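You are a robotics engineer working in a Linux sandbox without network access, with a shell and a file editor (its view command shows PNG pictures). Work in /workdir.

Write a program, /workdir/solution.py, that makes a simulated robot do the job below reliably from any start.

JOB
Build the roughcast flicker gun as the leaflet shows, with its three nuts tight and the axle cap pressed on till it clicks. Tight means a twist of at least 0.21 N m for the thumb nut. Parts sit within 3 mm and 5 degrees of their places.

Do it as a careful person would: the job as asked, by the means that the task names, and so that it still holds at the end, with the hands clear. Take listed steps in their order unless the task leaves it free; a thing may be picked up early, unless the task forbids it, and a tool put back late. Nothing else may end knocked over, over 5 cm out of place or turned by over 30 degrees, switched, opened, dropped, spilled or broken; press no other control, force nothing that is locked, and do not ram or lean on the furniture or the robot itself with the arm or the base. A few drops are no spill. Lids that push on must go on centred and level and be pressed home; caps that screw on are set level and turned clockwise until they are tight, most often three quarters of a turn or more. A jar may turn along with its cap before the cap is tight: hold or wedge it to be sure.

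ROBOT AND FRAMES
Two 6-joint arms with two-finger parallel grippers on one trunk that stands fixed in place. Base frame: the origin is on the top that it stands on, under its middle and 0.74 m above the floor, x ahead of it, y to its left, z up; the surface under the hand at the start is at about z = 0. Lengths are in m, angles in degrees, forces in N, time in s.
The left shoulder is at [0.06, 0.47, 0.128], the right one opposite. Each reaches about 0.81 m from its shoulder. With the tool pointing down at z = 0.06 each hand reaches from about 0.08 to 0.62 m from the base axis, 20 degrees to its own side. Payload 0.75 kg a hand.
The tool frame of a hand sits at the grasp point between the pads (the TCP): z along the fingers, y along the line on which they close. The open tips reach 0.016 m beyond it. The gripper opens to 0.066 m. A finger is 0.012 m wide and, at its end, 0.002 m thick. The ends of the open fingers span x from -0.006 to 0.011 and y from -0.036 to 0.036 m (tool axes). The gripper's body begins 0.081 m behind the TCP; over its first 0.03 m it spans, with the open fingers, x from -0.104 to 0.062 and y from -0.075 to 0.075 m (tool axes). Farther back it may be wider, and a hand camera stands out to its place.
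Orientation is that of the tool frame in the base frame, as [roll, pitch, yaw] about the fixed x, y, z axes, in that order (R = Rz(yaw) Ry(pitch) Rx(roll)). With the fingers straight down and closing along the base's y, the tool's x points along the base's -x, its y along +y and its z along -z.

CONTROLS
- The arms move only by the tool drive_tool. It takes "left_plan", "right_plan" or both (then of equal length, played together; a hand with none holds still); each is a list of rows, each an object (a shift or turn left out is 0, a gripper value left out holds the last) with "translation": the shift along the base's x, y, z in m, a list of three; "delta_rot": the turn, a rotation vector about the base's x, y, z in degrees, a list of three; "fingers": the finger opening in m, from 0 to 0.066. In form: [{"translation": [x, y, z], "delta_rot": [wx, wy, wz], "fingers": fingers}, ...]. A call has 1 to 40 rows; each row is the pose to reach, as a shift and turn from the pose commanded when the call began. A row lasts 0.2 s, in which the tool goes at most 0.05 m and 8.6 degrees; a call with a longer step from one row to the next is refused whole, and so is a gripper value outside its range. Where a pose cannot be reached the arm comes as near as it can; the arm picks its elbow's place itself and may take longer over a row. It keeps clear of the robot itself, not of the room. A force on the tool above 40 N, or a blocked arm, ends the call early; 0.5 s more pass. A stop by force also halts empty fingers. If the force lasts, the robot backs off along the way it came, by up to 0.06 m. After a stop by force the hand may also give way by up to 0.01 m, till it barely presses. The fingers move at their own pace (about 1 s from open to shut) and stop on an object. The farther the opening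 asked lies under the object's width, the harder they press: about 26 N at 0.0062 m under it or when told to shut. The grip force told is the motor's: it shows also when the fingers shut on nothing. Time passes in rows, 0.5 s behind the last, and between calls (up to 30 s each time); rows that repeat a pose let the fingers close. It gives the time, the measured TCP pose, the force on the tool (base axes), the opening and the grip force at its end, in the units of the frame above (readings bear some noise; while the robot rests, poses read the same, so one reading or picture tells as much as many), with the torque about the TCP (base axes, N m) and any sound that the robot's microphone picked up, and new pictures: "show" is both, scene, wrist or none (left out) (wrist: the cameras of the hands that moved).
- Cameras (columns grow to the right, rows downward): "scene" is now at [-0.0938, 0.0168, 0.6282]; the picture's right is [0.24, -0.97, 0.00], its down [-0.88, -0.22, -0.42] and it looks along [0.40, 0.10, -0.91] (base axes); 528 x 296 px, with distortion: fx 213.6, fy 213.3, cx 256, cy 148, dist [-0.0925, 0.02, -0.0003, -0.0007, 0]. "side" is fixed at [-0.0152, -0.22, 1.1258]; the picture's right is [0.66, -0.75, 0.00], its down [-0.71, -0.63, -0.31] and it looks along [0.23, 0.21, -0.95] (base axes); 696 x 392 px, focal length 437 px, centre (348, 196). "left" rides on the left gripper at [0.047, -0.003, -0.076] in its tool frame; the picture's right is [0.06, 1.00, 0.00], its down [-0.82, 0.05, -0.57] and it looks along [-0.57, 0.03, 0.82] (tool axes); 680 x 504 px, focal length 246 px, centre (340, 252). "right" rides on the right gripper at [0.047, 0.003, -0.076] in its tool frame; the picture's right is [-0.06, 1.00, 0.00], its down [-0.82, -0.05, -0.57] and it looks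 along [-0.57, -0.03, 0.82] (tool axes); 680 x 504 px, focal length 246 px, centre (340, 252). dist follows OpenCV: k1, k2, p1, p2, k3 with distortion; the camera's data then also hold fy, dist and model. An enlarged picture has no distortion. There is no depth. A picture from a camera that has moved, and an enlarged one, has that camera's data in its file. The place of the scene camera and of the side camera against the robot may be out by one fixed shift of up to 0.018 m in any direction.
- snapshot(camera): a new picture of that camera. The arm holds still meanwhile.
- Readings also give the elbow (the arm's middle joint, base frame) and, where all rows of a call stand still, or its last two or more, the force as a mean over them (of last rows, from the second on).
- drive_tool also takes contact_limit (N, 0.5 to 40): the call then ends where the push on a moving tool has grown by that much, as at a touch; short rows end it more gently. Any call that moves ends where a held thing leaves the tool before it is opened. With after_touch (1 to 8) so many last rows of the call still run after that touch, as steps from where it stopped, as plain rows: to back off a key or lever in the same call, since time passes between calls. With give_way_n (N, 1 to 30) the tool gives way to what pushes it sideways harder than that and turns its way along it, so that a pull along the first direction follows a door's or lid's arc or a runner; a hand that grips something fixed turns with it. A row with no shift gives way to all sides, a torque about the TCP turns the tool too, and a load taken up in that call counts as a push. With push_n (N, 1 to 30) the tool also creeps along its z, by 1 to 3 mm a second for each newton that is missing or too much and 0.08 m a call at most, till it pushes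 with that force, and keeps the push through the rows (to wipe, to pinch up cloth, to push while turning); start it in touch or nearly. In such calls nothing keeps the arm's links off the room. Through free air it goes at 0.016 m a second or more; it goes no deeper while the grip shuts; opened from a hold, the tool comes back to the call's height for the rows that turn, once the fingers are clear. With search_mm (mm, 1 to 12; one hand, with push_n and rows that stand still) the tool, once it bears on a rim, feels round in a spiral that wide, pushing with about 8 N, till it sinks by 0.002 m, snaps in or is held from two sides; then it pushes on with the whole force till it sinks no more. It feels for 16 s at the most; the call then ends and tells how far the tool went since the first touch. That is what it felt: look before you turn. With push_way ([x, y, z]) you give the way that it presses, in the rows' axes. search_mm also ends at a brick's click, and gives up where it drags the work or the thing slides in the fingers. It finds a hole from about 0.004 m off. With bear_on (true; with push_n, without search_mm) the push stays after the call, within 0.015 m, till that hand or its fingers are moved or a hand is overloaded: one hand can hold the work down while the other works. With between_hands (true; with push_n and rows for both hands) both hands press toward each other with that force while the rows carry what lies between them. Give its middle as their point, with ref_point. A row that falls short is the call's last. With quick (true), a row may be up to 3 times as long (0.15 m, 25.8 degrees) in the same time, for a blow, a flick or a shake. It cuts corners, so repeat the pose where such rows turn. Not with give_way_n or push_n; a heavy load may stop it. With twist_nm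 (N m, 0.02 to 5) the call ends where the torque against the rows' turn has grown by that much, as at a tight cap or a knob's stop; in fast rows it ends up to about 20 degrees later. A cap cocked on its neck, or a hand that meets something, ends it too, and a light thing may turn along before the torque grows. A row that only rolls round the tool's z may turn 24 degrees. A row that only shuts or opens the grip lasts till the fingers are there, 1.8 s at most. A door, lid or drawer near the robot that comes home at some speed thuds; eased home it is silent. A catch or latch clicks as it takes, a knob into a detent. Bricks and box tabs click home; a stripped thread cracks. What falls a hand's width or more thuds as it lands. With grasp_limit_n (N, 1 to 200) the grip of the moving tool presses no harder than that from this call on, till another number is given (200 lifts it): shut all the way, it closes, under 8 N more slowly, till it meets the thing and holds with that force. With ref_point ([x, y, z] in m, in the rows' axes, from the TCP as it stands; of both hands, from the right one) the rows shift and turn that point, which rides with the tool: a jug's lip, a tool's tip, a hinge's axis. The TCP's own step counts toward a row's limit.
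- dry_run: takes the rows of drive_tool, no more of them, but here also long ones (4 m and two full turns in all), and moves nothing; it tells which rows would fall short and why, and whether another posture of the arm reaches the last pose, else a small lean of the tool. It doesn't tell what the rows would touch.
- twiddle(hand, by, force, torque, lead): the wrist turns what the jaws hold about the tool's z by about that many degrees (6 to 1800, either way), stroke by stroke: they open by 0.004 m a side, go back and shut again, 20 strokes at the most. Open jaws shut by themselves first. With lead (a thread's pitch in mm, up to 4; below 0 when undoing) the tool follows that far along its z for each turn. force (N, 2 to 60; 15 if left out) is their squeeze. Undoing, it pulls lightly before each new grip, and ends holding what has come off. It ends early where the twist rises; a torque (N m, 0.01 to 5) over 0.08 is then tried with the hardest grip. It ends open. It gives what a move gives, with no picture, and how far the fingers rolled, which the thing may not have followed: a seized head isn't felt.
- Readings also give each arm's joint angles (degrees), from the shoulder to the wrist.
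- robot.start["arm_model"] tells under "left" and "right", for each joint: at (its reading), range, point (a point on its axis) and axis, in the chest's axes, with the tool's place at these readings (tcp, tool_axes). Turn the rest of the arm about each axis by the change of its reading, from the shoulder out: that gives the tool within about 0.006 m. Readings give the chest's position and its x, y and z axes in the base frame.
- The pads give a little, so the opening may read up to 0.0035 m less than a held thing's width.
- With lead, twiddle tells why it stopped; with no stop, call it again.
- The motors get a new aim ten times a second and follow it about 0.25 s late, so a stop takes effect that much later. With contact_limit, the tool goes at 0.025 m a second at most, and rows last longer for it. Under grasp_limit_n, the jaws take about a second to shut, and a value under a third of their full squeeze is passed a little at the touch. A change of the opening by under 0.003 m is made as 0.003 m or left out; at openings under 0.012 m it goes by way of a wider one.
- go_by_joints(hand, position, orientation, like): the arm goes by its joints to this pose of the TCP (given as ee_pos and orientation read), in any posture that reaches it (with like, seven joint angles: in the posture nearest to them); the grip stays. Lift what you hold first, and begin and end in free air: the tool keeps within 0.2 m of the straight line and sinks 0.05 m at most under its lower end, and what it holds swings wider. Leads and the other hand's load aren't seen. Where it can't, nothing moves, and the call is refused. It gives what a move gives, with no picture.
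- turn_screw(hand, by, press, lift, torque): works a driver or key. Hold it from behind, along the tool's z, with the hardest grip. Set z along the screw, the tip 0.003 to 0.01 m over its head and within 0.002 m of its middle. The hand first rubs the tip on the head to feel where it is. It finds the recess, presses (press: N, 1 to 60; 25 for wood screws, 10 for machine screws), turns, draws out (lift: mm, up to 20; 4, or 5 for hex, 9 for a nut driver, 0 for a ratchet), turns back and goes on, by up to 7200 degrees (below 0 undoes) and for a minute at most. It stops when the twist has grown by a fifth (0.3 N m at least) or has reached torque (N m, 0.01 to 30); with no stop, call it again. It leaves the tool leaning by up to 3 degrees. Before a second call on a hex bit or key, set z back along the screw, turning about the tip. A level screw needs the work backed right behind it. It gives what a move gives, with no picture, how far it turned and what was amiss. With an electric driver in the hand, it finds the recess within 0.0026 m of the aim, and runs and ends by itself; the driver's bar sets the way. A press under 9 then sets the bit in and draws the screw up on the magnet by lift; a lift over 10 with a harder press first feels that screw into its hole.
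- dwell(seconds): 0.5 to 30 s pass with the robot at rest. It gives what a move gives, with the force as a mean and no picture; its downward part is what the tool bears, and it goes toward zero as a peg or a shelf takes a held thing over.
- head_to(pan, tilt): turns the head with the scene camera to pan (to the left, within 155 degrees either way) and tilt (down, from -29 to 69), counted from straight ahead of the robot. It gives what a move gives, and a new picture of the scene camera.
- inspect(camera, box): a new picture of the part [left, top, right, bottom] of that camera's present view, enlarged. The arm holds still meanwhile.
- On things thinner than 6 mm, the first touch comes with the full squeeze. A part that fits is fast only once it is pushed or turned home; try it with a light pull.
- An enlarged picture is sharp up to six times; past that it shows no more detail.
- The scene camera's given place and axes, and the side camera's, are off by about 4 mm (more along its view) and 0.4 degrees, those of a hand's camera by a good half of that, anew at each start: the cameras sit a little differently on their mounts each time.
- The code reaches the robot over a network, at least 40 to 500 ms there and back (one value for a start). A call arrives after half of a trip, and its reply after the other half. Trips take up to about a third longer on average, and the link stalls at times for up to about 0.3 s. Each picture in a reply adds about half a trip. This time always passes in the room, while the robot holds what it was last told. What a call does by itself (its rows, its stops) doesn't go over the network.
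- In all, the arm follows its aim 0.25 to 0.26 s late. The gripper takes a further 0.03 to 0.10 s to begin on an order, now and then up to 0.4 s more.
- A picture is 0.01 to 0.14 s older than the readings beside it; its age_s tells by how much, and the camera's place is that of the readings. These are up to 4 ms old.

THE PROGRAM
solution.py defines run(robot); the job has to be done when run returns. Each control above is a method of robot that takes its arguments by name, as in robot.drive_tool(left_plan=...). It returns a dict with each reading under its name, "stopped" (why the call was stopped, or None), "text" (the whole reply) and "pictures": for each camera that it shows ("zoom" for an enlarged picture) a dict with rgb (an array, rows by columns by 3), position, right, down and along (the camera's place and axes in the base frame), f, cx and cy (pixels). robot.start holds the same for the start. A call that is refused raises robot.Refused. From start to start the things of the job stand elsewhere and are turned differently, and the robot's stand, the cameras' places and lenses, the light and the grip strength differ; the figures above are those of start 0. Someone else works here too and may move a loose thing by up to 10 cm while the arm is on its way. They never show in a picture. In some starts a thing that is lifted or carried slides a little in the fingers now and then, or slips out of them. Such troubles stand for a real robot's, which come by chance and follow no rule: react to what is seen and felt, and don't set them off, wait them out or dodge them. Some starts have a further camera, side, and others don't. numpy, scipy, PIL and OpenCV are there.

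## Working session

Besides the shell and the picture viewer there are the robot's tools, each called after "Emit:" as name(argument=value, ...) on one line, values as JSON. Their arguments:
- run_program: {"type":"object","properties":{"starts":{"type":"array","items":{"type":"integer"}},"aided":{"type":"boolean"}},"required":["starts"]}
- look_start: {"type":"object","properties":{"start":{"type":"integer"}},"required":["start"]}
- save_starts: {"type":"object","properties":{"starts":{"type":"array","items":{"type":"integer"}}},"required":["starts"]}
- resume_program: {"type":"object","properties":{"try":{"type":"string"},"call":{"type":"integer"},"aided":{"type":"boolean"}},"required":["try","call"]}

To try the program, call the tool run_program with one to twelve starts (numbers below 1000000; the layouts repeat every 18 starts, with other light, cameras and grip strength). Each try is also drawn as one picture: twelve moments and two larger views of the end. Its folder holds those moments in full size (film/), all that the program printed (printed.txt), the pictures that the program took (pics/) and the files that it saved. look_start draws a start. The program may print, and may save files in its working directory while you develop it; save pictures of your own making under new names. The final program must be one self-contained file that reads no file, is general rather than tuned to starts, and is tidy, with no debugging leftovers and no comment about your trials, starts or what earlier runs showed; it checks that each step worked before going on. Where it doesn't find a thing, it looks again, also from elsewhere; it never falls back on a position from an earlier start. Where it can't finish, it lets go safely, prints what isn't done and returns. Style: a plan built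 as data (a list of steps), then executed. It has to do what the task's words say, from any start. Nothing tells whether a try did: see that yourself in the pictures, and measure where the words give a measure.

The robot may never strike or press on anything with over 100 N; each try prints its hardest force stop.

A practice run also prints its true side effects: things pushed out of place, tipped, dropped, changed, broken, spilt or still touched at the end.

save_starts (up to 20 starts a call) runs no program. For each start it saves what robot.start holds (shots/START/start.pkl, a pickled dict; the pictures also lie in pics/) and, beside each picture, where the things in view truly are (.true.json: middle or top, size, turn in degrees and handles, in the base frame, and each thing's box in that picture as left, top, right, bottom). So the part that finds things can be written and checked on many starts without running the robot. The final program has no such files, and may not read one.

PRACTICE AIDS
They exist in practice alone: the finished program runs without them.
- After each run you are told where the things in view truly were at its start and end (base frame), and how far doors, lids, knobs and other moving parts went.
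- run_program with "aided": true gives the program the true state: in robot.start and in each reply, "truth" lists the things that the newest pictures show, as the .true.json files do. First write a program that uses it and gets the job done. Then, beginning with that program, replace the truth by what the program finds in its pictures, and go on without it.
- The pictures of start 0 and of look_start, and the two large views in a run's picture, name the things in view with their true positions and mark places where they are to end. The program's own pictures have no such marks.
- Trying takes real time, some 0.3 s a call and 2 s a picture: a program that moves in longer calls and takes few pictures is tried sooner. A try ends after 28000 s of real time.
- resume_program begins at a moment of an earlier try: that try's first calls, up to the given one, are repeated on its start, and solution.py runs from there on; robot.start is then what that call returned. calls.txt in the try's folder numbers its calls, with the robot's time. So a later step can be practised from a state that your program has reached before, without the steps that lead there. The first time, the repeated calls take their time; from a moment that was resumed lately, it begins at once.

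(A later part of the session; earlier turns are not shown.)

```bash
cd /workdir && cat src/h_grips.py
```

```text
# ---------------------------------------------------------------- ways to hold the parts

Grip = namedtuple('Grip', 'width spots tilts best_tilt symmetry play')
Spot = namedtuple('Spot', 'x y z heading roll', defaults=[0])
Take = namedtuple('Take', 'cost arm pose spec spot tilt')
Hold = namedtuple('Hold', 'cost arm thing pose grip width backing spin drop')
ROUND = range(0, 360, 15)
LEANS = (-30, -20, -10, 0, 10, 20, 30, 40, 45)
STEEP = (-130, -90, -60, -40, 50, 60, 75, 90, 140)


def around(heights, headings=ROUND):
    """Spots for the fingertips on a part's axis."""
    return [Spot(0, 0, z, heading) for z in heights for heading in headings]


def on_wall(heights, angles):
    """Spots for the fingertips on the hood's wall."""
    return [Spot(*polar(66.1, a), z, a + side) for z in heights for a in angles for side in (90, 270)]


GRIPS = {
    'shaft': Grip(13.6, around((95, 115, 135), range(0, 360, 90)), (10, 20, 30, 40), 25, 90, 0.2),
    'wheel': Grip(32, around((10.5,)), LEANS, 5, 90, 2),
    'spacer': Grip(30, around((3,)), LEANS, 5, 15, 0.01),
    'handle': Grip(29, around((76, 60)), (0, 10, 20, 30, 45), 20, 15, 0.01),
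    'bar': Grip(13.6, around((99, 85)), LEANS[3:], 15, 15, 0.01),
    'hood': Grip(1.8, on_wall((93,), range(165, 271, 15)), LEANS, 0, 360, 2),
    'plate': Grip(36, around((9,)), LEANS, 5, 360, 2),
    'nut': Grip(27, around((3,), range(15, 360, 30)), LEANS, 0, 30, 3),
    'crank': Grip(30, around((8,)), LEANS, 5, 360, 2),
    'cap': Grip(20, around((4,)), LEANS, 0, 15, 0.01),
}
RIGHTING_GRIPS = {
    'hood': [Grip(1.8, on_wall((5, 95), range(105, 271, 15)), (-140, -130, -40, 40, 50, 140), 0, 360, 2)],
    'crank': [Grip(21.8, [Spot(65.6, 0, 26, a) for a in ANY_WAY], [*range(-135, -44, 15), *range(45, 136, 15)], 5, 360, 2),
              Grip(7.4, [Spot(x, 0, -1.3, a, 90) for x in (30, 40) for a in ANY_WAY], (-90, 90), 0, 360, 2)],
}


def grip_pose(spot, tilt):
    """The tool in a part's frame, with the lowest corner of its fingers at the spot's height."""
    pads = shift(spot.x, spot.y, spot.z + abs(polar(5, tilt)).sum())
    return pads @ pointing(spot.heading, tilt) @ turn('z', spot.roll) @ shift(*-PAD)


def pivoted(place, angle):
    """A part's place in the tool frame, after it has turned between the pads."""
    return shift(*PAD) @ turn('y', angle) @ shift(*-PAD) @ place


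def raised(T, heights):
    return np.array([shift(z=h) @ T for h in heights])


def strain(arm, poses):
    """How awkward these tool poses are for an arm; infinite where it cannot take them."""
    q = arm.flaws.solve(np.asarray(poses))
    if not ((q > JOINT_LOW + 3) & (q < JOINT_HIGH - 2)).all() or q[:, 2].min() < 24 or np.ptp(q, axis=0).max() > 60:
        return np.inf
    over = np.maximum([(45 - q[:, 2]) / 12, (35 - q[:, 4]) / 15, (abs(q[:, 5]) - 120) / 50, (-50 - q[:, 1]) / 30], 0)
    return ((over ** 2).sum(0) + (q[:, 3] / 45) ** 2 + abs(q[:, 5]) / 400).max()


Step = namedtuple('Step', 'name action kind at seat guide top mouths wiggle', defaults=[None] * 6 + [4])
HOVER, LIFT = 24.0, 50.0


class Holds:
    """The ways to take a thing where it is. Whim adds chance, so that a hold that has failed need not come again."""

    def __init__(self, bench, thing, whim=0.0):
        self.thing, self.poses, self.specs = thing, [thing.pose], [GRIPS[thing.kind]]
        self.spaces = {arm: (bench.space(arm, thing), bench.space(arm)) for arm in bench.arms}
        if thing.fallen:
            self.specs = [self.specs[0]._replace(tilts=STEEP)] + RIGHTING_GRIPS.get(thing.kind, [])
            if thing.kind in ('handle', 'bar', 'spacer'):
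                self.poses.append(thing.pose @ shift(z=thing.shape.high[2]) @ turn('x', 180))
        self.takes, self.rooms = [], {}
        for arm, pose, spec in itertools.product(bench.arms, self.poses, self.specs):
            for spot, tilt in itertools.product(spec.spots, spec.tilts):
                tool = pose @ grip_pose(spot, tilt)
                cost = strain(arm, raised(tool, (0, LIFT))) if tilt_of(tool) > 115 else np.inf
                if cost < np.inf:
                    self.takes.append(Take(cost + whim * bench.rng.random(), arm, pose, spec, spot, tilt))

    def approach(self, take):
        """The hold that a take gives, with the cost of its narrowness, or None if the hand has no room for it."""
        arm, width, fallen = take.arm, take.spec.width, self.thing.fallen
        (others, everything), grip = self.spaces[arm], grip_pose(take.spot, take.tilt)
        grip = grip @ shift(z=-np.clip(1.3 * (2.5 - FINGERS[0].bottom(take.pose @ grip)), 0, 7))
        tool, hand = take.pose @ grip, hand_points(min(width + 26, OPEN))
        for reach in (45, 65, 85, 110) if apply(tool, hand)[:, 2].min() > 0.5 - 2 * fallen else ():
            back = unit((0, 0, 1) - tool[:3, 2]) * reach
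            if everything.gap(arm.flaws.solve(shift(*back) @ tool), hand) > 9:
                way = arm.flaws.solve(np.array([shift(*back * k / 3) @ tool for k in range(3)] + [shift(z=LIFT) @ tool]))
                closing = np.concatenate([hand_points(width + spare) for spare in (0, 9, 18)])
                gap = min(others.gap(way[0], closing) + 1, *(others.gap(q, hand) for q in way))
                if gap > 3 and not (fallen and min(everything.gap(q, hand) for q in way[:3]) < 3):
                    return Hold(((20 - gap) / 9) ** 2, arm, self.thing, take.pose, grip, width, shift(*back), 0, 0)
                break
        return None

    def toward(self, seat, top=None):
        """The best hold to carry the thing over the height `top` and lower it toward a seat, or None.

        Without a top, the seat is a place on the table.
        """
        rise, leeway = HOVER + (10 if top is None else top - seat[2, 3]), 60 if self.thing.fallen and top is None else 18
        drops = np.r_[np.arange(0, rise - HOVER, 6), rise - 10, rise + 10][::-1]

        @functools.cache
        def put_strain(arm, spot, tilt):
            return strain(arm, raised(seat @ grip_pose(spot, tilt), (max(rise - 100, 0), rise + 10)))

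        @functools.cache
        def put_room(arm, spot, tilt, width):
            reached = np.inf
            for drop, q in zip(drops, arm.flaws.solve(raised(seat @ grip_pose(spot, tilt), drops))):
                if self.spaces[arm][0].gap(q, hand_points(width + 4), 6) < 2.8:
                    break
                reached = drop
            return reached if reached <= max(min(rise - HOVER - 20, 75), 0) else np.inf

        options, best = [], None
        for k, take in enumerate(self.takes):
            if self.rooms.get(k, True) and (top is None or take.spec is self.specs[0]):
                cost = take.cost + ((take.tilt - take.spec.best_tilt) / leeway) ** 2
                for spin in range(0, 360, take.spec.symmetry):
                    turned = take.spot._replace(heading=(take.spot.heading + spin) % 360)
                    options.append((cost + put_strain(take.arm, turned, take.tilt), k, turned))
        for cost, k, turned in sorted(options):
            take, least = self.takes[k], best.cost if best else np.inf
            if cost >= least:
                break
            drop = put_room(take.arm, turned, take.tilt, take.spec.width)
            if cost + drop / 25 < least:
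                hold = self.rooms[k] = self.rooms[k] if k in self.rooms else self.approach(take)
                if hold and cost + drop / 25 + hold.cost < least:
                    best = hold._replace(cost=cost + drop / 25 + hold.cost, spin=turned.heading - take.spot.heading, drop=drop)
        return best


class Bench:
    """What is known of the table, and plans for taking the parts and placing them."""

    def __init__(self, arms, things, walls):
        self.arms, self.things, self.walls = arms, things, walls
        self.rng = np.random.default_rng(0)

    def all(self, state, kind=None):
        return [t for t in self.things if t.state == state and kind in (None, t.kind)]

    @property
    def frame(self):
        return self.all('fitted', 'frame')[0]

    def space(self, arm, *ignored):
        return Space(arm, [t for t in self.things if t not in ignored and t.state != 'held'], self.walls)

    def seat(self, step, spin=0.0):
        """Where a part is to end. What goes on the shaft follows the shaft."""
        frame = self.frame.pose
        if step.guide != 'shaft':
            return upright(*apply(frame, (*step.at, 0))[:2], step.seat, yaw_of(frame) + spin)
        top = self.all('fitted', 'shaft')[0].pose @ shift(z=SHAFT_TOP - BASE_TOP)
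        return upright(*top[:2, 3], step.seat, yaw_of(frame) + wrap(yaw_of(top) - yaw_of(frame), 90) + spin)

    def shift_gun(self, old, new):
        """Slides the frame and all that is on it over the table, as some pose on it is seen to have changed."""
        spin = yaw_of(new @ inv(old))
        change = upright(*(new - turn('z', spin) @ old)[:2, 3], 0, spin)
        for thing in self.all('fitted'):
            thing.pose = change @ thing.pose

    def spare_places(self, thing, lying=False):
        """Free poses on the table for a thing, those within easy reach first."""
        spec, points = GRIPS[thing.kind], thing.shape.skin[::3]
        others = cKDTree(np.concatenate([t.points for t in self.things if t is not thing])[:, :2])
        yaws = yaw_of(self.frame.pose) + (np.arange(0, 360, 45) if lying or spec.symmetry == 360 else np.zeros(1))
        rests, options = laid(thing.kind) if lying else [np.eye(4)], []
        for x, y, yaw, rest in itertools.product(range(120, 521, 40), range(-280, 281, 40), yaws, rests):
            pose = upright(x, y, 0, yaw) @ rest
            room = others.query(apply(pose, points)[:, :2], distance_upper_bound=70)[0].min()
            if room > 25:
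                options.append((np.hypot(x - 220, y / 1.5) - 3 * min(room, 70), pose))
        return [pose for _, pose in sorted(options, key=lambda o: o[0])]

    def place_for(self, arm, thing, place, load):
        """A spare place on which an arm can stand the thing that it holds, or else lay it, or else set it aslant."""
        space = self.space(arm)
        for lean, lying in itertools.product((0, 15, -15, 30, -30, 45, -45), (False, True)):
            for spare, spin in itertools.product(self.spare_places(thing, lying), range(0, 360, GRIPS[thing.kind].symmetry)):
                pose = spare @ turn('z', spin) @ inv(place) @ pivoted(place, lean)
                pose = shift(z=-thing.shape.bottom(pose)) @ pose
                tools = raised(pose @ inv(place), (2, 40))
                if strain(arm, tools) < 2 and all(space.gap(q, load) > 8 for q in arm.flaws.solve(tools)):
                    return pose
        raise Trouble('there is no room to put the %s down' % thing.kind)

    def detour(self, thing, step, later, limit, whim):
        """A hold and a spare place that bring a thing to where the bench `later` has a hold for its step.

        None if there are none, or if the two holds together would be no better than one that costs `limit`.
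        """
        def onward(place):
            """What it costs to get on from a spare place: to the seat or, for a part that lies there, onto its foot."""
            double = Thing(thing.kind, place)
            then = Holds(Bench(self.arms, [t for t in later.things if t is not thing] + [double], self.walls), double)
            direct = then.toward(later.seat(step), step.top)
            righting = double.fallen and next(filter(None, map(then.toward, feet[:120])), None)
            return min(direct.cost if direct else np.inf, righting.cost + 3 if righting else np.inf)

        holds, feet, best, least = Holds(self, thing, whim), self.spare_places(thing), None, limit - 1.5
        for places in (feet, self.spare_places(thing, True) if thing.fallen else []):
            found, firsts = 0, ((holds.toward(place), place) for place in (() if best else places))
            for first, place in itertools.islice((way for way in firsts if way[0]), 60):
                rest = onward(place) if first.cost < least else np.inf
                found += rest < least
                if first.cost + rest < least:
                    best, least = (first, place @ turn('z', first.spin)), first.cost + rest
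                if found == 4:
                    break
        return best

    def ahead(self, steps):
        """The bench as it will be after these steps."""
        left = [t for t in self.things if t.state != 'loose' or all(s.kind != t.kind for s in steps)]
        later = Bench(self.arms, left, self.walls)
        for step in steps:
            later.things.append(Thing(step.kind, later.seat(step)))
            later.things[-1].state = 'fitted'
        return later
```

```bash
cd /workdir && ls runs | tail -8; ls runs/055_start105; tail -5 runs/055_start105/calls.txt; grep STATE runs/055_start105/trace.txt; tail -5 runs/055_start105/trace.txt
```

```text
048_start99
049_start102
050_start102
051_start102
052_start105
053_start79
054_start105
055_start105
calls.txt
film
film.png
log.pkl
pics
printed.txt
sights
solution.py
state_s0.pkl
state_s1.pkl
state_s2.pkl
state_s3.pkl
state_s4.pkl
state_s5.pkl
state_s6.pkl
trace.txt
246 460.7 s drive_tool
247 461.8 s drive_tool
248 463.6 s drive_tool
249 463.8 s snapshot
250 464.2 s inspect
74 330s STATE s0 74
74 330s STATE s1 74
74 330s STATE s2 74
74 330s STATE s3 74
74 330s STATE s4 74
95 411s STATE s5 95
123 464s STATE s6 123
118 453s peck [ -0.74   0.14 -10.94  -0.14   0.2   -0.12] [ 4.8 -7.9  2.6]
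119 461s down [-1.74 -1.09  0.25 -0.08  0.38 -0.36] [-3.1  3.9  7.8] None
123 464s sight#11 shaft <338.9 31.7 3.4 y-84.4 t0.2> d [-0.2 -0.4 -0.6 -0.  -0.2  0. ] m 0.65/0.51 seen 0.58
123 464s seated square shaft (0.86 0.16) 1.16
123 464s STATE s6 123
```

```bash
cd /workdir && cat src/c_vision.py
```

```text
# ---------------------------------------------------------------- vision

TABLE = (-60, 840), (-680, 840)


class Fit(namedtuple('Fit', 'pose score firm seen spread')):
    @property
    def merit(self):
        return self.score + self.firm

    @property
    def sure(self):
        return self.merit > 1.02

    @property
    def likely(self):
        return self.merit > 0.85


def best_of(*fits):
    return max(fits, key=lambda found: found.merit)


def sample(image, uv, mode=cv2.INTER_LINEAR):
    flat = uv.reshape(-1, uv.shape[-2], 2).astype(np.float32)
    return cv2.remap(image, flat, None, mode).reshape(uv.shape[:-1] + image.shape[2:])


def meet(pose, rays, z=0.0):
    rays = rays @ pose[:3, :3].T
    return pose[:3, 3] + rays * ((z - pose[2, 3]) / np.minimum(rays[:, 2:], -1e-3))


class View:
    """A pinhole picture and the pose of its camera (x right, y down, z along)."""

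    def __init__(self, rgb, pose, f, cx, cy):
        self.rgb, self.pose, self.f, self.cx, self.cy = rgb, pose, f, cx, cy
        self.size = np.array(rgb.shape[1::-1])
        self.cache = {}

    def moved(self, T):
        view = View(self.rgb, T @ self.pose, self.f, self.cx, self.cy)
        view.cache = self.cache
        return view

    def project(self, points):
        c = (points - self.pose[:3, 3]) @ self.pose[:3, :3]
        return c[..., :2] / np.maximum(c[..., 2:], 1e-3) * self.f + (self.cx - 0.5, self.cy - 0.5)

    def rays(self, uv):
        """Directions through pixels, in the camera's frame."""
        return np.c_[(uv - (self.cx - 0.5, self.cy - 0.5)) / self.f, np.ones(len(uv))]

    def ground(self, uv, z=0.0):
        """Where the rays through pixels meet a level plane."""
        return meet(self.pose, self.rays(uv), z)

    def shows(self, points, border=3):
        uv = self.project(points)
        return ((uv > border) & (uv < self.size - 1 - border)).all(-1)

    def clear(self, points, covers, border=3):
        """Which points are in the picture, with none of the covers (shapes with their poses) before them."""
        keep = self.shows(points, border)
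        keep[keep] = self.rgb[tuple(self.project(points[keep]).astype(int).T[::-1])].any(1)
        for shape, pose in covers:
            keep[keep] = ~shape.hides(apply(inv(pose), self.pose[:3, 3]), apply(inv(pose), points[keep]))
        return keep

    def grain(self, point):
        """Millimetres a pixel at a point."""
        return max(apply(inv(self.pose), point)[2], 30) / self.f

    def gradients(self, step=1):
        """Doubled-angle colour gradients and the energy to set them against, at 1/step of the size."""
        if ('gradients', step) not in self.cache:
            image = self.rgb.astype(np.float32)
            if step > 1:
                image = cv2.resize(image, None, fx=1 / step, fy=1 / step, interpolation=cv2.INTER_AREA)
            image = cv2.GaussianBlur(image, (0, 0), 0.8)
            gx, gy = cv2.Scharr(image, -1, 1, 0, scale=1 / 32), cv2.Scharr(image, -1, 0, 1, scale=1 / 32)
            add = np.ones((1, 3), np.float32)
            xx, yy, xy = (cv2.transform(a, add) for a in (gx * gx, gy * gy, gx * gy))
            energy, light = xx + yy, cv2.transform(image, add / 3)
            noise = np.median(energy[::4, ::4][light[::4, ::4] > 0])
            floor = 2 * noise + (0.03 * light) ** 2 + 0.5
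            self.cache['gradients', step] = cv2.merge([xx - yy, 2 * xy, floor, energy])
        return self.cache['gradients', step]

    def directions(self, step):
        """Edge directions regardless of contrast, spread over about `step` pixels."""
        if ('directions', step) not in self.cache:
            base = max(step // 2, 1)
            g = self.gradients(base)
            field = g[..., :2] / (g[..., 2] + cv2.GaussianBlur(g[..., 3], (0, 0), 1.5))[..., None]
            self.cache['directions', step] = cv2.GaussianBlur(field, (0, 0), 0.6 * step / base), base
        return self.cache['directions', step]

    def contour(self, shape, T, covers, gap):
        """The edge points of a shape that this view shows, about `gap` pixels apart, in the shape's frame."""
        eye = self.pose[:3, 3]
        points, ways = shape.contour(apply(inv(T), eye), gap * self.grain(apply(T, shape.middle)))
        keep = self.clear(apply(T, points), covers)
        return points[keep], ways[keep]

    def normals(self, T, points, ways):
        uv = self.project(apply(T, points))
        return uv, unit(self.project(apply(T, points + 0.05 * ways)) - uv)[:, ::-1] * (1, -1)

    def peaks(self, uv, normals, span):
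        """Offsets and weights of the edges that cross each point's normal."""
        offsets = np.arange(-span - 1, span + 2)
        g = sample(self.gradients(), uv[:, None] + offsets[:, None] * normals[:, None], cv2.INTER_CUBIC)
        along = np.sqrt(np.maximum((g[..., :2] * doubled(normals)[:, None]).sum(2), 0))
        a, b, c = along[:, :-2], along[:, 1:-1], along[:, 2:]
        peak = (b > a) & (b >= c)
        place = offsets[1:-1] + np.where(peak, 0.5 * (a - c) / np.minimum(a - 2 * b + c, -1e-6), 0)
        against = abs(g[:, 1:-1, 3]) + abs(g[:, 1:-1, 2]) + 0.05 * along.max(1, keepdims=True) ** 2 + 1e-6
        return place, peak * np.minimum(b * b / against, 1) ** 2


def table_points(gap):
    x, y = np.meshgrid(*[np.arange(high - gap / 2, low, -gap) for low, high in TABLE], indexing='ij')
    return np.stack([x, y, 0 * x], -1)


def from_above(views):
    """Joins views from one place into one that looks straight down from there, with 1 mm a pixel on the table."""
    eye, ground = views[0].pose[:3, 3], table_points(1)
    total, weight = np.zeros(ground.shape, np.float32), np.zeros(ground.shape[:2], np.float32)
    for view in views:
        uv = view.project(ground)
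        share = np.clip(np.minimum(uv, view.size - 1 - uv).min(-1) - 1, 0, 12).astype(np.float32)
        total += sample(view.rgb, uv, cv2.INTER_CUBIC) * share[..., None]
        weight += share
    rgb = (total / np.maximum(weight, 1e-3)[..., None]).astype(np.uint8)
    return View(rgb, shift(*eye) @ turn('z', -90) @ turn('x', 180), eye[2], TABLE[1][1] - eye[1], TABLE[0][1] - eye[0])


def doubled(normals):
    return np.c_[normals[:, 0] ** 2 - normals[:, 1] ** 2, 2 * normals[:, 0] * normals[:, 1]]


def fit(shape, guess, sigma, views, covers=(), pivot=None, count=260):
    """Fits a shape's pose to the edges in the views.

    sigma is the doubt in the guess: shifts along and turns about the shape's axes, at the pivot.
    The score is the share of the expected edges that were found, `firm` that share among the edges of the
    worst direction, and `seen` the share in sight.
    """
    sigma = np.asarray(sigma, float)
    at = shift(*(shape.middle if pivot is None else pivot))
    start, back = guess @ at, inv(at)

    def pose(x):
        return start @ twist(x * sigma) @ back

    def edges(x, count):
        found, share, T = [], 0, pose(x)
        for view in views:
            grain = view.grain(apply(T, shape.middle))
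            whole = len(shape.contour(apply(inv(T), view.pose[:3, 3]), shape.radius / 8)[0]) * shape.radius / 8 / grain
            gap = max(min(whole, 4000) / count, 1.5)
            points, ways = view.contour(shape, T, covers, gap)
            if len(points) >= 8:
                found.append((view, points, ways))
                share = max(share, len(points) * gap / whole)
        return found, share

    def linear(x, found):
        for view, points, ways in found:
            uv, normals = view.normals(pose(x), points, ways)
            slopes = np.stack([view.project(apply(pose(x + d), points)) - uv for d in np.eye(6) * 0.01], 2) / 0.01
            yield view, uv, normals, slopes, (slopes * normals[:, :, None]).sum(1)

    def search(x, reach):
        """The best cells of a grid over the region x + reach * [-1, 1]^6, and the region of one cell."""
        rows = list(linear(x, found))
        across = np.concatenate([r[4] for r in rows]) @ reach
        _, size, axes = np.linalg.svd(across / np.sqrt(len(across)), full_matrices=False)
        step = 1
        while np.prod(2 * np.round(size / step) + 1) > 2500:
            step *= 2
        counts = np.round(size / step)
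        cell = reach @ axes.T / np.maximum(size / step, 1)
        grid = np.stack(np.meshgrid(*[np.arange(-n, n + 1) for n in counts]), -1).reshape(-1, 6) @ cell.T
        score = 0
        for view, uv, normals, slopes, _ in rows:
            field, base = view.directions(min(step, 16))
            moved = (uv + 0.5 + (grid @ slopes.reshape(-1, 6).T).reshape(len(grid), -1, 2)) / base - 0.5
            score = score + sample(field, moved).reshape(len(grid), -1) @ doubled(normals).ravel()
        score = score / len(across) - 0.002 / np.sqrt(step) * ((x + grid) ** 2).sum(1)
        return x + grid[score.argmax()], 1.5 * cell, step

    def refine(x, spans):
        for span in spans:
            rows = list(linear(x, found))
            place, weight = map(np.concatenate, zip(*[r[0].peaks(r[1], r[2], span) for r in rows]))
            across, index, d = np.concatenate([r[4] for r in rows]), np.arange(len(place)), np.zeros(6)
            trust = min(1, 60 / len(place))
            for width in np.geomspace(span / 2, max(span / 5, 0.7), 5):
                miss = place - (across @ d)[:, None]
                w = weight * np.exp(-0.5 * (miss / width) ** 2)
                k = w.argmax(1)
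                w, miss = w[index, k], miss[index, k]
                info = across.T * (w * trust / width ** 2) @ across + np.eye(6)
                d += np.linalg.solve(info, across.T @ (w * trust / width ** 2 * miss) - x - d)
            x = x + d
        miss = place - (across @ d)[:, None]
        met = (np.sqrt(weight) * np.exp(-0.5 * (miss / 1.2) ** 2)).max(1)
        facing = (np.concatenate([r[2] for r in rows]) @ polar(1, np.arange(0, 180, 5)).T) ** 4
        return x, met.mean(), (met @ facing / (facing.sum(0) + 1e-6)).min(), info

    x, reach = np.zeros(6), 2.5 * np.eye(6)
    for _ in range(6):
        found, share = edges(x, count // 2)
        if not found:
            return Fit(guess, 0.0, 0.0, 0.0, sigma)
        x, reach, step = search(x, reach)
        if step <= 2:
            break
    found, share = edges(x, count)
    if not found:
        return Fit(guess, 0.0, 0.0, 0.0, sigma)
    x, score, firm, info = refine(x, (7, 4, 3))
    return Fit(pose(x), score, firm, share, np.sqrt(np.diag(inv(info))) * sigma)


def wood_grain(rgb, valid):
    """The fine texture of a picture, and where it has the colour that most of it has."""
    light = np.log(rgb.astype(np.float32).mean(2) + 8)
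    soft = np.log(cv2.GaussianBlur(rgb.astype(np.float32), (0, 0), 1.5) + 4)
    hue = soft[..., ::2] - soft[..., 1:2]
    valid = valid & (light > np.log(30))
    wood = valid & (norm(hue - np.median(hue[valid], 0), axis=2) < 0.2) if valid.any() else valid
    return cv2.GaussianBlur(light, (0, 0), 0.9) - cv2.GaussianBlur(light, (0, 0), 3), wood.astype(np.float32)


def match_table(view, overview, half=18):
    """Pairs of rays, of a hand's view and of the overview, that meet on the table top."""
    if 'grain' not in overview.cache:
        overview.cache['grain'] = wood_grain(overview.rgb, overview.rgb.any(2))
    texture, bare = overview.cache['grain']
    centre = overview.project(view.ground(np.array([[view.cx, 0.75 * view.cy]]))[0])
    low, high = np.maximum(centre - 260, 0).astype(int), np.minimum(centre + 260, overview.size).astype(int)
    if (high - low).min() < 100:
        return None
    pixels = np.stack(np.meshgrid(*map(np.arange, low, high)), -1)
    ground = overview.ground(pixels.reshape(-1, 2)).reshape(pixels.shape[:2] + (3,))
    steep = unit(view.pose[:3, 3] - ground)[..., 2] > 0.6
    for reach, stride, slack in ((55, 20, 5), (9, 20, 1.5), (3, 14, 0.8)):
        uv = view.project(ground)
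        mine, wood = wood_grain(sample(view.rgb, uv, cv2.INTER_CUBIC), view.shows(ground) & steep)
        wood, pairs = cv2.blur(wood, (2 * half + 5,) * 2), []
        for i, j in itertools.product(*[range(half, n - half, stride) for n in mine.shape]):
            corner = np.maximum(pixels[i, j] - half - reach, 0)
            window = texture[corner[1]:pixels[i, j, 1] + half + reach + 1, corner[0]:pixels[i, j, 0] + half + reach + 1]
            if wood[i, j] < 0.95:
                continue
            likeness = cv2.matchTemplate(window, mine[i - half:i + half + 1, j - half:j + half + 1], cv2.TM_CCOEFF_NORMED)
            _, best, _, (u, v) = cv2.minMaxLoc(likeness)
            found = corner + half + (u, v)
            if best > 0.4 and 0 < u < likeness.shape[1] - 1 and 0 < v < likeness.shape[0] - 1 and bare[found[1], found[0]]:
                a, b = np.array([likeness[v, u - 1], likeness[v - 1, u]]), np.array([likeness[v, u + 1], likeness[v + 1, u]])
                pairs.append((uv[i, j], ground[i, j, :2], found + 0.5 * (a - b) / np.minimum(a - 2 * best + b, -1e-6)))
        if len(pairs) < 12:
            return None
        own, here, there = map(np.array, zip(*pairs))
        target = overview.ground(there)[:, :2]
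        good = cv2.findHomography(here, target, cv2.RANSAC, slack)[1].ravel() > 0
        if good.sum() < 12:
            return None
        rays, pose = view.rays(own[good]), view.pose
        x = least_squares(lambda x: np.r_[(meet(pose @ twist(x), rays)[:, :2] - target[good]).ravel(), x / 10],
                          np.zeros(6), loss='soft_l1').x
        view = view.moved(pose @ twist(x) @ inv(pose))
    return rays, overview.rays(there[good])
```

```bash
cd /workdir && cat src/f_survey.py; cat dev/look.py
```

```text
# ---------------------------------------------------------------- finding the parts

Look = namedtuple('Look', 'count tint slack step yaws lying', defaults=[()])
ANY_WAY, ON_SIDE = np.arange(0, 360, 7.5), turn('y', 90)
LOOKS = {
    'leaflet': Look(1, (-0.15, 0.2), 0.1, 5, range(-20, 21, 4)),
    'frame': Look(1, (-0.6, 0.62), 0.2, 5, ANY_WAY),
    'plate': Look(1, (-0.74, 0.7), 0.2, 5, ANY_WAY),
    'hood': Look(1, (-0.12, 0.16), 0.08, 5, ANY_WAY, [turn('x', 90) @ turn('z', a) for a in (9.4, 247.1)]),
    'rack': Look(1, (0.0, -0.05), 0.1, 3, range(-110, -69, 4)),
    'crank': Look(1, (0.9, 0.1), 0.35, 3, ANY_WAY, [turn('y', 3.6) @ turn('x', a) for a in (90, -90)]),
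    'wheel': Look(4, (-0.19, 0.26), 0.1, 2, (0, 22.5, 45, 67.5)),
    'spacer': Look(3, (-0.17, 0.18), 0.1, 2, (0,), [ON_SIDE]),
    'shaft': Look(1, (-0.03, 0.05), 0.15, 2, (0, 30, 60), [ON_SIDE @ turn('y', 2.3)]),
    'handle': Look(1, (0.08, -0.28), 0.13, 2, (0,), [ON_SIDE]),
    'bar': Look(1, (0.2, -1.0), 0.35, 2, (0,), [ON_SIDE]),
    'nut': Look(3, (-0.1, -0.35), 0.5, 2, (0,), [ON_SIDE @ turn('z', 15)]),
    'cap': Look(1, (-0.2, 0.25), 0.13, 2, (0,), [ON_SIDE]),
}
BOARDS = {'rack': ([(-27.5, -100), (27.5, -100), (27.5, 100), (-27.5, 100)], 14),
          'frame': (OUTLINE, 4), 'plate': (OUTLINE, 4)}
YAW_DOUBT = {'wheel': 10, 'shaft': 12, 'nut': 8, 'spacer': 0.01, 'handle': 0.01, 'bar': 0.01, 'cap': 0.01}


def laid(kind, slant=0):
    """The poses in which a part lies on its side, with its middle over the origin."""
    shape, turns = SHAPES[kind], [turn('y', slant) @ T for T in LOOKS[kind].lying]
    return [shift(*-apply(T, shape.middle)[:2], -shape.bottom(T)) @ T for T in turns]


class Thing:
    """Something on the table. It is loose, held (across its girth), fitted (a part of the gun) or fixed."""

    def __init__(self, kind, pose):
        self.kind, self.shape, self.pose, self.girth = kind, SHAPES[kind], pose, 0.0
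        self.state = 'loose' if kind in GRIPS else 'fitted' if kind == 'frame' else 'fixed'

    @property
    def body(self):
        return self.shape, self.pose

    @property
    def middle(self):
        return apply(self.pose, self.shape.middle)

    @property
    def points(self):
        return apply(self.pose, self.shape.skin)

    @property
    def fallen(self):
        return tilt_of(self.pose) > 45

    @property
    def askew(self):
        return tilt_of(self.pose) > 1.5

    def tumbles(self):
        """The ways in which a small part may rest at its place; they are hard to tell apart from afar."""
        if self.kind not in ('spacer', 'nut', 'cap'):
            return []
        rests = [np.eye(4)] + [shift(z=self.shape.high[2]) @ turn('x', 180)] * (self.kind != 'spacer')
        rests += [turn('z', yaw) @ rest for rest in laid(self.kind) for yaw in range(0, 360, 30)]
        return [shift(*self.middle[:2], self.shape.bottom(self.pose)) @ rest for rest in rests]


def tints(view):
    """The colour of each pixel of a view from above, set against the colour of the table's wood."""
    if 'tints' not in view.cache:
        soft = np.log(cv2.GaussianBlur(view.rgb.astype(np.float32), (0, 0), 1) + 4)
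        hue, ground = soft[..., ::2] - soft[..., 1:2], table_points(1)[:soft.shape[0], :soft.shape[1]]
        wood = (soft[..., 1] > np.log(35)) & (hue[..., 0] > hue[..., 1])
        middle = wood & (abs(ground[..., :2] - (330, 0)) < (280, 480)).all(2)
        view.cache['tints'] = hue - np.median(hue[middle if middle.any() else wood], 0)
    return view.cache['tints']


def colouring(view, kind, pose):
    """How well each pixel of a view from above has the colour of a kind of part, from 0 to 1.

    On its side a part catches the light otherwise: a nut shows the brass of the bar, the hood the grey of a wheel.
    """
    look = LOOKS[{'nut': 'bar', 'hood': 'wheel'}.get(kind, kind) if 45 < tilt_of(pose) < 135 else kind]
    return np.exp(-0.5 * ((tints(view) - np.float32(look.tint)) ** 2).sum(2) / look.slack ** 2)


def bare(view, bodies):
    """Which pixels none of the bodies covers, save for the boards on which things may rest."""
    mask, flat = view.rgb.any(2).astype(np.uint8), {SHAPES['rack']: np.inf, SHAPES['frame']: 5, SHAPES['plate']: 5}
    for shape, pose in bodies:
        corners = apply(pose, shape.quads[shape.quads[..., 2].max(1) > flat.get(shape, -np.inf)])
        for quad in view.project(corners[corners[..., 2].max(1) < view.pose[2, 3] - 20]):
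            cv2.fillConvexPoly(mask, np.round(quad).astype(np.int32), 0)
    return cv2.erode(mask, np.ones((3, 3))).astype(np.float32)


def find_walls(view):
    """The walls behind the table and to its left, which stand just beyond where the wood ends."""
    grey, walls = np.diff(tints(view))[..., 0], []
    for profile, high, low in ((np.median(np.c_[grey[:, 280:580], grey[:, 1120:1400]], 1), TABLE[0][1], 560),
                               (np.median(grey[200:650], 0), TABLE[1][1], 480)):
        steps = np.convolve(profile[:high - low], np.repeat((-0.1, 0.1), 10), 'valid')
        walls.append(high - steps.argmax() + 10 if steps.max() > 0.1 else high)
    return walls


def floor(things, places):
    """The height of what a part rests on at these places: a board, the table, or -1 close by a board's edge."""
    heights = np.zeros(len(places))
    for board in sorted((t for t in things if t.kind in BOARDS), key=lambda t: t.pose[2, 3]):
        outline, top = BOARDS[board.kind]
        sides = ConvexHull(outline).equations
        outside = (apply(inv(board.pose), places)[:, :2] @ sides[:, :2].T + sides[:, 2]).max(1)
        heights = np.select([outside < 1, outside < 9], [board.pose[2, 3] + top, -1], heights)
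    return heights


def scan(view, kind, rests, step, things, covers):
    """Rates all places on the table for a part in each of its resting poses, and gives the best poses in turn."""
    shape, mask = SHAPES[kind], bare(view, covers)
    field, base = view.directions(step)
    field = field * cv2.resize(mask, field.shape[1::-1], interpolation=cv2.INTER_AREA)[..., None]
    colour = colouring(view, kind, rests[0]) * mask
    grid = np.array(list(itertools.product(np.arange(-20, 20) * step, repeat=2)), np.float32)
    rated, tried = [], []

    def slid(points, grid):
        uv = view.project(points)
        slopes = np.stack([view.project(points + d) - uv for d in np.eye(3)[:2]]).reshape(2, -1)
        return uv.astype(np.float32) + (grid @ slopes.astype(np.float32)).reshape(len(grid), -1, 2)

    for centre in table_points(40 * step).reshape(-1, 3):
        heights = floor(things, level(grid, 0) + centre).clip(-1 if tilt_of(rests[0]) < 45 else 0)
        for z, rest in itertools.product(np.unique(heights[heights >= 0]), rests):
            T = shift(*centre[:2], z) @ rest
            if sample(colour, slid(apply(T, shape.dots), grid[::7])).mean(1).max() < 0.15:
                continue
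            points, ways = shape.contour(apply(inv(T), view.pose[:3, 3]), shape.radius / 9)
            if len(points) < 8:
                continue
            edges = sample(field, (slid(apply(T, points), grid) + 0.5) / base - 0.5).reshape(len(grid), -1)
            score = edges @ doubled(view.normals(T, points, ways)[1]).ravel() / len(points) * np.sqrt(step)
            score = score + 0.3 * sample(colour, slid(apply(T, shape.dots), grid)).mean(1)
            score = (score * (heights == z)).reshape(40, 40)
            peaks = np.flatnonzero((score == cv2.dilate(score, np.ones((13, 13)))) & (score > 0.4))
            rated += [(score.flat[k], shift(*grid[k]) @ T) for k in peaks]
    for _, T in sorted(rated, key=lambda r: -r[0]):
        if all(norm(apply(T, shape.middle) - other) > 4 * step for other in tried):
            tried.append(apply(T, shape.middle))
            yield T


def resting_ways():
    """How parts are sought: standing, lying, leaning, perched. Gives the kind, its poses, the scan's step and the doubt."""
    for kind, look in LOOKS.items():
        yield kind, [turn('z', yaw) for yaw in look.yaws], look.step, (look.step, look.step, 0.2, 0.1, 0.1)
    for slant, (kind, look) in itertools.product((0, 8, 16, 26), LOOKS.items()):
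        for rest in laid(kind, slant) if kind in ('shaft', 'handle', 'bar') or not slant else ():
            long, steep = SHAPES[kind].radius > 30, abs(rest[2, :3])
            tight = 3.5 if slant else 0.5 + long
            rests = [turn('z', yaw) @ rest for yaw in ANY_WAY[::1 if long else 3]]
            yield kind, rests, max(2 + long, look.step), np.r_[4 + (tight - 4) * steep, tight + (6 - tight) * steep[:2]]
    for kind in 'wheel', 'plate', 'hood', 'crank':
        yield kind, [upright(0, 0, 5, yaw) for yaw in LOOKS[kind].yaws], LOOKS[kind].step + 1, (4, 4, 4, 5, 5)


def survey(view, things, covers, ghosts=()):
    """Brings the list of things up to date with a view from above. The covers are the robot's own parts.

    Ghosts are earlier finds that a close look did not bear out; what was a ghost twice is passed over.
    Gives, for kinds that are still missing, the place where something most like them was seen.
    """
    def bodies(*ignored):
        return covers + [t.body for t in things if t not in ignored]

    def plausible(thing):
        dots = apply(thing.pose, thing.shape.dots)
        dots = dots[view.clear(dots, bodies())]
        colour = sample(colouring(view, thing.kind, thing.pose), view.project(dots)[None]).mean() if len(dots) else 0
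        alone = all(norm((thing.pose - t.pose)[:3, 3]) > 20 for t in things if t.kind == thing.kind)
        haunted = sum(t.kind == thing.kind and norm(t.middle - thing.middle) < 15 for t in ghosts) > 1
        if not alone or haunted or unit((view.pose - thing.pose)[:3, 3])[2] < 0.45:
            return False
        if thing.askew:
            sunk = (floor(things, thing.points).clip(0) - thing.points[:, 2] > 5).mean()
            return sunk < 0.03 and colour > (0.35 if thing.kind in ('shaft', 'handle', 'wheel', 'plate') else 0.15)
        return colour > 0.08 and abs(floor(things, thing.pose[None, :3, 3])[0] - thing.pose[2, 3]) < 0.9

    def missing(kind):
        return LOOKS[kind].count - sum(t.kind == kind for t in things)

    def settle(kind, guess, doubt):
        """Fits a part; a nut on its rim is tried in all the ways that it may point."""
        def near(pose):
            return fit(SHAPES[kind], pose, (*doubt, YAW_DOUBT.get(kind, 3)), [view], bodies())

        found = near(guess)
        thing = Thing(kind, found.pose)
        ways = thing.tumbles() if kind == 'nut' and thing.fallen and found.merit > 0.6 and plausible(thing) else []
        return best_of(found, *(near(near(T).pose) for T in ways if 45 < tilt_of(T) < 135))

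    for thing in [t for t in things if t.state == 'loose']:
        found = fit(thing.shape, thing.pose, (1.5, 1.5, 1, 0.3, 0.3, 2), [view], bodies(thing))
        if found.seen > 0.45 and not found.likely:
            things.remove(thing)
    hints = []
    for kind, rests, step, doubt in (way for way in resting_ways() if missing(way[0])):
        guesses = itertools.islice(scan(view, kind, rests, step, things, bodies()), missing(kind) + 5)
        for found in sorted((settle(kind, T, doubt) for T in guesses), key=lambda f: -f.merit):
            thing = Thing(kind, found.pose)
            if missing(kind) and found.merit > 0.7 and plausible(thing):
                if found.sure and found.seen > 0.33:
                    things.append(thing)
                else:
                    hints.append((found.merit * found.seen, kind, thing.middle[:2]))
    return {kind: place for _, kind, place in sorted(hints, key=lambda hint: hint[0]) if missing(kind)}
# dev helpers: load sources, start-2 views, overlays
import sys,glob,pickle,time
sys.path.insert(0,'/workdir/dev')
for f in sorted(glob.glob('/workdir/src/*.py')): exec(compile(open(f).read(),f,'exec'))
from mont import mont
np.set_printoptions(precision=2,suppress=True,linewidth=200)
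def gam(im,g=0.7): return (255*(im/255.)**g).astype(np.uint8)
def overlay(view,things,covers=(),g=0.7,crop=False,gap=5,out=None):
    im=gam(view.rgb,g).copy(); allp=[]
    k=1
    for sh,T in things:
        P,D=view.contour(sh,T,list(covers)+[t for t in things if t[1] is not T],gap)
        if len(P): allp.append(view.project(apply(T,P)))
    if crop and allp:
        a=np.concatenate(allp); x0,y0=np.maximum(a.min(0)-25,0).astype(int); x1,y1=(a.max(0)+25).astype(int)
        im=im[y0:y1,x0:x1]; k=min(680/im.shape[1],504/im.shape[0]); im=cv2.resize(im,None,fx=k,fy=k,interpolation=cv2.INTER_CUBIC)
        allp=[(p-(x0,y0)+.5)*k-.5 for p in allp]
    cols=[(0,255,0),(255,0,255),(0,255,255),(255,255,0),(255,60,60)]
    for i,p in enumerate(allp):
        for u in p: cv2.circle(im,(int(u[0]*16),int(u[1]*16)),13,cols[i%5],-1,cv2.LINE_AA,4)
    return im
def old_views():
    V=pickle.load(open('/workdir/dev/views2.pkl','rb')); o={}
    for k,v in V.items():
        T=np.eye(4); T[:3,:3]=v['R']; T[:3,3]=v['t']*1000
        o[k]=View(v['rgb'],T,v['f'],v['cx'],v['cy']); o[k].src=v
    return o
def rect(v,T,half,res,grid=10,g=0.6):
    n=int(2*half/res); a=(np.arange(n)+.5)*res-half
    P=apply(T,np.stack(list(np.meshgrid(a,-a))+[np.zeros((n,n))],-1))
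    uv=v.project(P).astype(np.float32)
    im=gam(cv2.remap(v.rgb,uv[...,0],uv[...,1],cv2.INTER_CUBIC),g)
    if grid:
        gg=im.copy()
        for s in np.arange(-int(half/grid),int(half/grid)+1):
            i=int((s*grid+half)/res); col=(255,0,0) if s==0 else (0,255,0)
            cv2.line(gg,(i,0),(i,n),col); cv2.line(gg,(0,i),(n,i),col)
        im=cv2.addWeighted(im,0.7,gg,0.3,0)
    return im
def TRACE(*a): pass
def sight(run,n):
    d=pickle.load(open(glob.glob('/workdir/runs/%s*/sights/%03d.pkl'%(run,n))[0],'rb'))
    S=dict(SHAPES,tip=SHAPES['rod'],f0=FINGERS[0],f1=FINGERS[1],palm=PALM,limb=LIMB,stand=STAND)
    d['views']=[View(cv2.imdecode(b,1),*r) for b,*r in d['views']]; d['covers']=[(S[k],T) for k,T in d['covers']]; d['shape']=S[d['kind']]
    return d
def sheet(ims,cols=2,out='/tmp/m.png',scale=1):
    ims=[cv2.copyMakeBorder(cv2.resize(i,None,fx=min(680/i.shape[1],504/i.shape[0]),fy=min(680/i.shape[1],504/i.shape[0])),0,504,0,680,0)[:504,:680] for i in ims]
    while len(ims)%cols: ims.append(0*ims[0])
    m=np.vstack([np.hstack(ims[i:i+cols]) for i in range(0,len(ims),cols)])
    cv2.imwrite(out,cv2.resize(m,None,fx=scale,fy=scale,interpolation=cv2.INTER_AREA)[...,::-1])
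```

```bash
cd /workdir && cat src/a_geometry.py; grep -h "sight#.* crank" runs/04[0-2]*/trace.txt | wc -l; grep "sight#.* crank" runs/055*/trace.txt
```

```text
"""Builds the roughcast flicker gun. Lengths are in mm and angles in degrees; poses are 4x4 matrices."""
import contextlib
import functools
import itertools
from collections import namedtuple

import cv2
import numpy as np
from numpy.linalg import inv, norm
from scipy.optimize import least_squares
from scipy.spatial import ConvexHull, cKDTree
from scipy.spatial.transform import Rotation

cv2.setNumThreads(1)


class Trouble(Exception):
    """A step did not come out as it should."""


class Lost(Trouble):
    """A part is no longer in the hand."""


class Moved(Trouble):
    """A part is seen to lie otherwise than was thought."""


# ---------------------------------------------------------------- geometry

def shift(x=0.0, y=0.0, z=0.0):
    T = np.eye(4)
    T[:3, 3] = x, y, z
    return T


def turn(axis, angle):
    i, j = {'x': (1, 2), 'y': (2, 0), 'z': (0, 1)}[axis]
    T = np.eye(4)
    T[i, i] = T[j, j] = np.cos(np.radians(angle))
    T[j, i] = np.sin(np.radians(angle))
    T[i, j] = -T[j, i]
    return T


def twist(v):
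    """The pose for a shift v[:3] and a rotation vector v[3:]."""
    T = shift(*v[:3])
    T[:3, :3] = cv2.Rodrigues(np.radians(np.array(v[3:], float)))[0]
    return T


def untwist(T):
    return np.r_[T[:3, 3], Rotation.from_matrix(T[:3, :3]).as_rotvec(degrees=True)]


def apply(T, points):
    return np.asarray(points, float) @ T[:3, :3].T + T[:3, 3]


def upright(x, y, z=0.0, yaw=0.0):
    return shift(x, y, z) @ turn('z', yaw)


def yaw_of(T):
    return np.degrees(np.arctan2(T[1, 0] - T[0, 1], T[0, 0] + T[1, 1]))


def tilt_of(T):
    return np.degrees(np.arccos(np.clip(T[2, 2], -1, 1)))


def wrap(angle, period=360):
    return (angle + period / 2) % period - period / 2


def unit(v):
    return v / np.maximum(norm(v, axis=-1, keepdims=True), 1e-9)


def polar(radius, angle):
    a = np.radians(angle)
    return np.stack([radius * np.cos(a), radius * np.sin(a)], -1)


def level(points, z):
    points = np.asarray(points, float)
    return np.c_[points, np.full(len(points), z)]


def circle(radius, z, at=(0, 0), n=32):
    return level(polar(radius, np.arange(n) * 360 / n) + at, z)


def square(width, z):
    ring = circle(1, 0)[:, :2]
    return level(ring / abs(ring).max(1, keepdims=True) * width / 2, z)


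def lathe(profile, at=(0, 0), n=32):
    return [circle(r, z, at, n) for r, z in profile]


def tube(outer, inner, z0, z1, at=(0, 0), n=32):
    return lathe([(inner, z0), (outer, z0), (outer, z1), (inner, z1)], at, n)


def slab(outline, z0, z1):
    middle = np.tile(np.mean(outline, 0), (len(outline), 1))
    return [level(middle, z0), level(outline, z0), level(outline, z1), level(middle, z1)]


def box(x0, x1, y0, y1, z0, z1):
    return slab([(x0, y0), (x1, y0), (x1, y1), (x0, y1)], z0, z1)


def strip(path, thickness, z0, z1):
    """An upright wall along a path."""
    path = np.asarray(path, float)
    side = unit(np.gradient(path, axis=0))[:, ::-1] * (thickness / 2, -thickness / 2)
    middle, outline = np.r_[path, path[::-1]], np.r_[path + side, (path - side)[::-1]]
    return [level(middle, z0), level(outline, z0), level(outline, z1), level(middle, z1)]


class Shape:
    """A body made of lofts (closed rows of rings). Only the first `drawn` lofts give edges to look for."""

    def __init__(self, lofts, drawn=None, gap=3.0):
        quads, ends, sides = [], [], []
        for k, rings in enumerate(lofts):
            a = np.array(rings, float)
            b, d = np.roll(a, -1, 1), np.roll(a, -1, 0)
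            q = np.stack([a, b, np.roll(b, -1, 0), d], 2)
            n = unit(np.cross(q[:, :, 2] - q[:, :, 0], q[:, :, 3] - q[:, :, 1]))
            quads.append(q.reshape(-1, 4, 3))
            if drawn is None or k < drawn:
                for axis, other in ((0, b), (1, d)):
                    ends.append(np.stack([a, other], 2).reshape(-1, 2, 3))
                    sides.append(np.stack([n, np.roll(n, 1, axis)], 2).reshape(-1, 2, 3))
        count = sum(map(len, quads[:drawn]))
        quads, ends, sides = map(np.concatenate, (quads, ends, sides))
        area = np.cross(quads[:, 2] - quads[:, 0], quads[:, 3] - quads[:, 1])
        real = norm(area, axis=1) > 1e-6
        self.quads, self.normals = quads[real], unit(area[real])
        bend = (sides[:, 0] * sides[:, 1]).sum(1)
        real = (norm(ends[:, 1] - ends[:, 0], axis=1) > 1e-3) & (norm(sides, axis=2).min(1) > 0.5) & (bend < 0.99999)
        self.ends, self.sides, self.sharp = ends[real], sides[real], bend[real] < 0.8
        corners = self.quads.reshape(-1, 3)
        self.low, self.high = corners.min(0), corners.max(0)
        self.middle = (self.low + self.high) / 2
        self.radius = norm(corners - self.middle, axis=1).max()
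        self.hull = corners[ConvexHull(corners).vertices]
        size = norm(area, axis=1) * (np.arange(len(area)) < count)
        faces = quads[np.searchsorted(np.cumsum(size), (np.arange(40) + 0.5) / 40 * size.sum())]
        self.dots = (faces * np.random.default_rng(0).dirichlet((3, 3, 3, 3), 40)[..., None]).sum(1)
        self.gap, self._skin = gap, None

    @property
    def skin(self):
        """Points spread over the surface."""
        if self._skin is None:
            points, gap = [], self.gap
            for a, b, c, d in self.quads:
                u = np.linspace(0, 1, 2 + int(max(norm(b - a), norm(c - d)) / gap * 1.5))[:, None, None]
                v = np.linspace(0, 1, 2 + int(max(norm(d - a), norm(c - b)) / gap * 1.5))[None, :, None]
                points.append(((a + (b - a) * u) * (1 - v) + (d + (c - d) * u) * v).reshape(-1, 3))
            points = np.concatenate(points)
            self._skin = points[np.unique(np.round(points / gap), axis=0, return_index=True)[1]]
        return self._skin

    def bottom(self, T):
        return apply(T, self.hull)[:, 2].min()

    def hides(self, eye, points, slack=0.6):
        """Which points lie behind the body, seen from the eye (both in the body's frame)."""
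        rays = points - eye
        reach = norm(rays, axis=1)
        rays = rays / reach[:, None]
        along = rays @ (self.middle - eye)
        near = (norm(self.middle - eye) ** 2 - along ** 2 < self.radius ** 2) & (along - self.radius < reach)
        hidden = np.zeros(len(points), bool)
        if near.any():
            q = self.quads - eye
            depth = (q[:, 0] * self.normals).sum(1)
            front = depth < 0
            q, d = q[front], rays[near].astype(np.float32)
            planes = (self.normals[front] / depth[front, None]).astype(np.float32)
            hit = (d * (reach[near, None] - slack).astype(np.float32)) @ planes.T > 1
            for k in range(4):
                hit &= d @ unit(np.cross(q[:, k], q[:, (k + 1) % 4])).T.astype(np.float32) <= 0
            hidden[near] = hit.any(1)
        return hidden

    def contour(self, eye, spacing):
        """Points and directions along the edges and outlines that face the eye (in the body's frame)."""
        facing = ((eye - self.ends[:, :1]) * self.sides).sum(2) > 0
        ends = self.ends[(facing.any(1) & self.sharp) | (facing[:, 0] != facing[:, 1])]
        span = ends[:, 1] - ends[:, 0]
        seen = norm(np.cross(span, unit(ends.mean(1) - eye)), axis=1) + 1e-9
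        total = np.cumsum(seen)
        s = np.arange(spacing / 2, total.max(initial=0), spacing)
        k = np.searchsorted(total, s)
        points = ends[k, 1] - span[k] * ((total[k] - s) / seen[k])[:, None]
        keep = ~self.hides(eye, points)
        return points[keep], unit(span[k][keep])
144
80 372s sight#2 crank <473.9 38.2 15.5 y-75.9 t90.3> d [ 0.5  0.8 -0.1  0.1  0.6 -0.5] m 0.54/0.53 seen 1.00
86 380s sight#3 crank <472.9 39.0 64.6 y-76.4 t89.9> d [-1.5 -0.7  0.4 -0.4  0.5 -0.7] m 0.51/0.46 seen 0.98
89 399s sight#4 crank <189.7 17.0 37.8 y-177.3 t89.8> d [ 0.  -0.3  0.1 -0.8  0.2  0.1] m 0.51/0.45 seen 0.96
95 411s sight#5 crank <190.0 19.0 15.0 y-179.1 t90.7> d [ 2.8  0.1  1.1  0.7 -0.2 -1. ] m 0.56/0.54 seen 0.94
```

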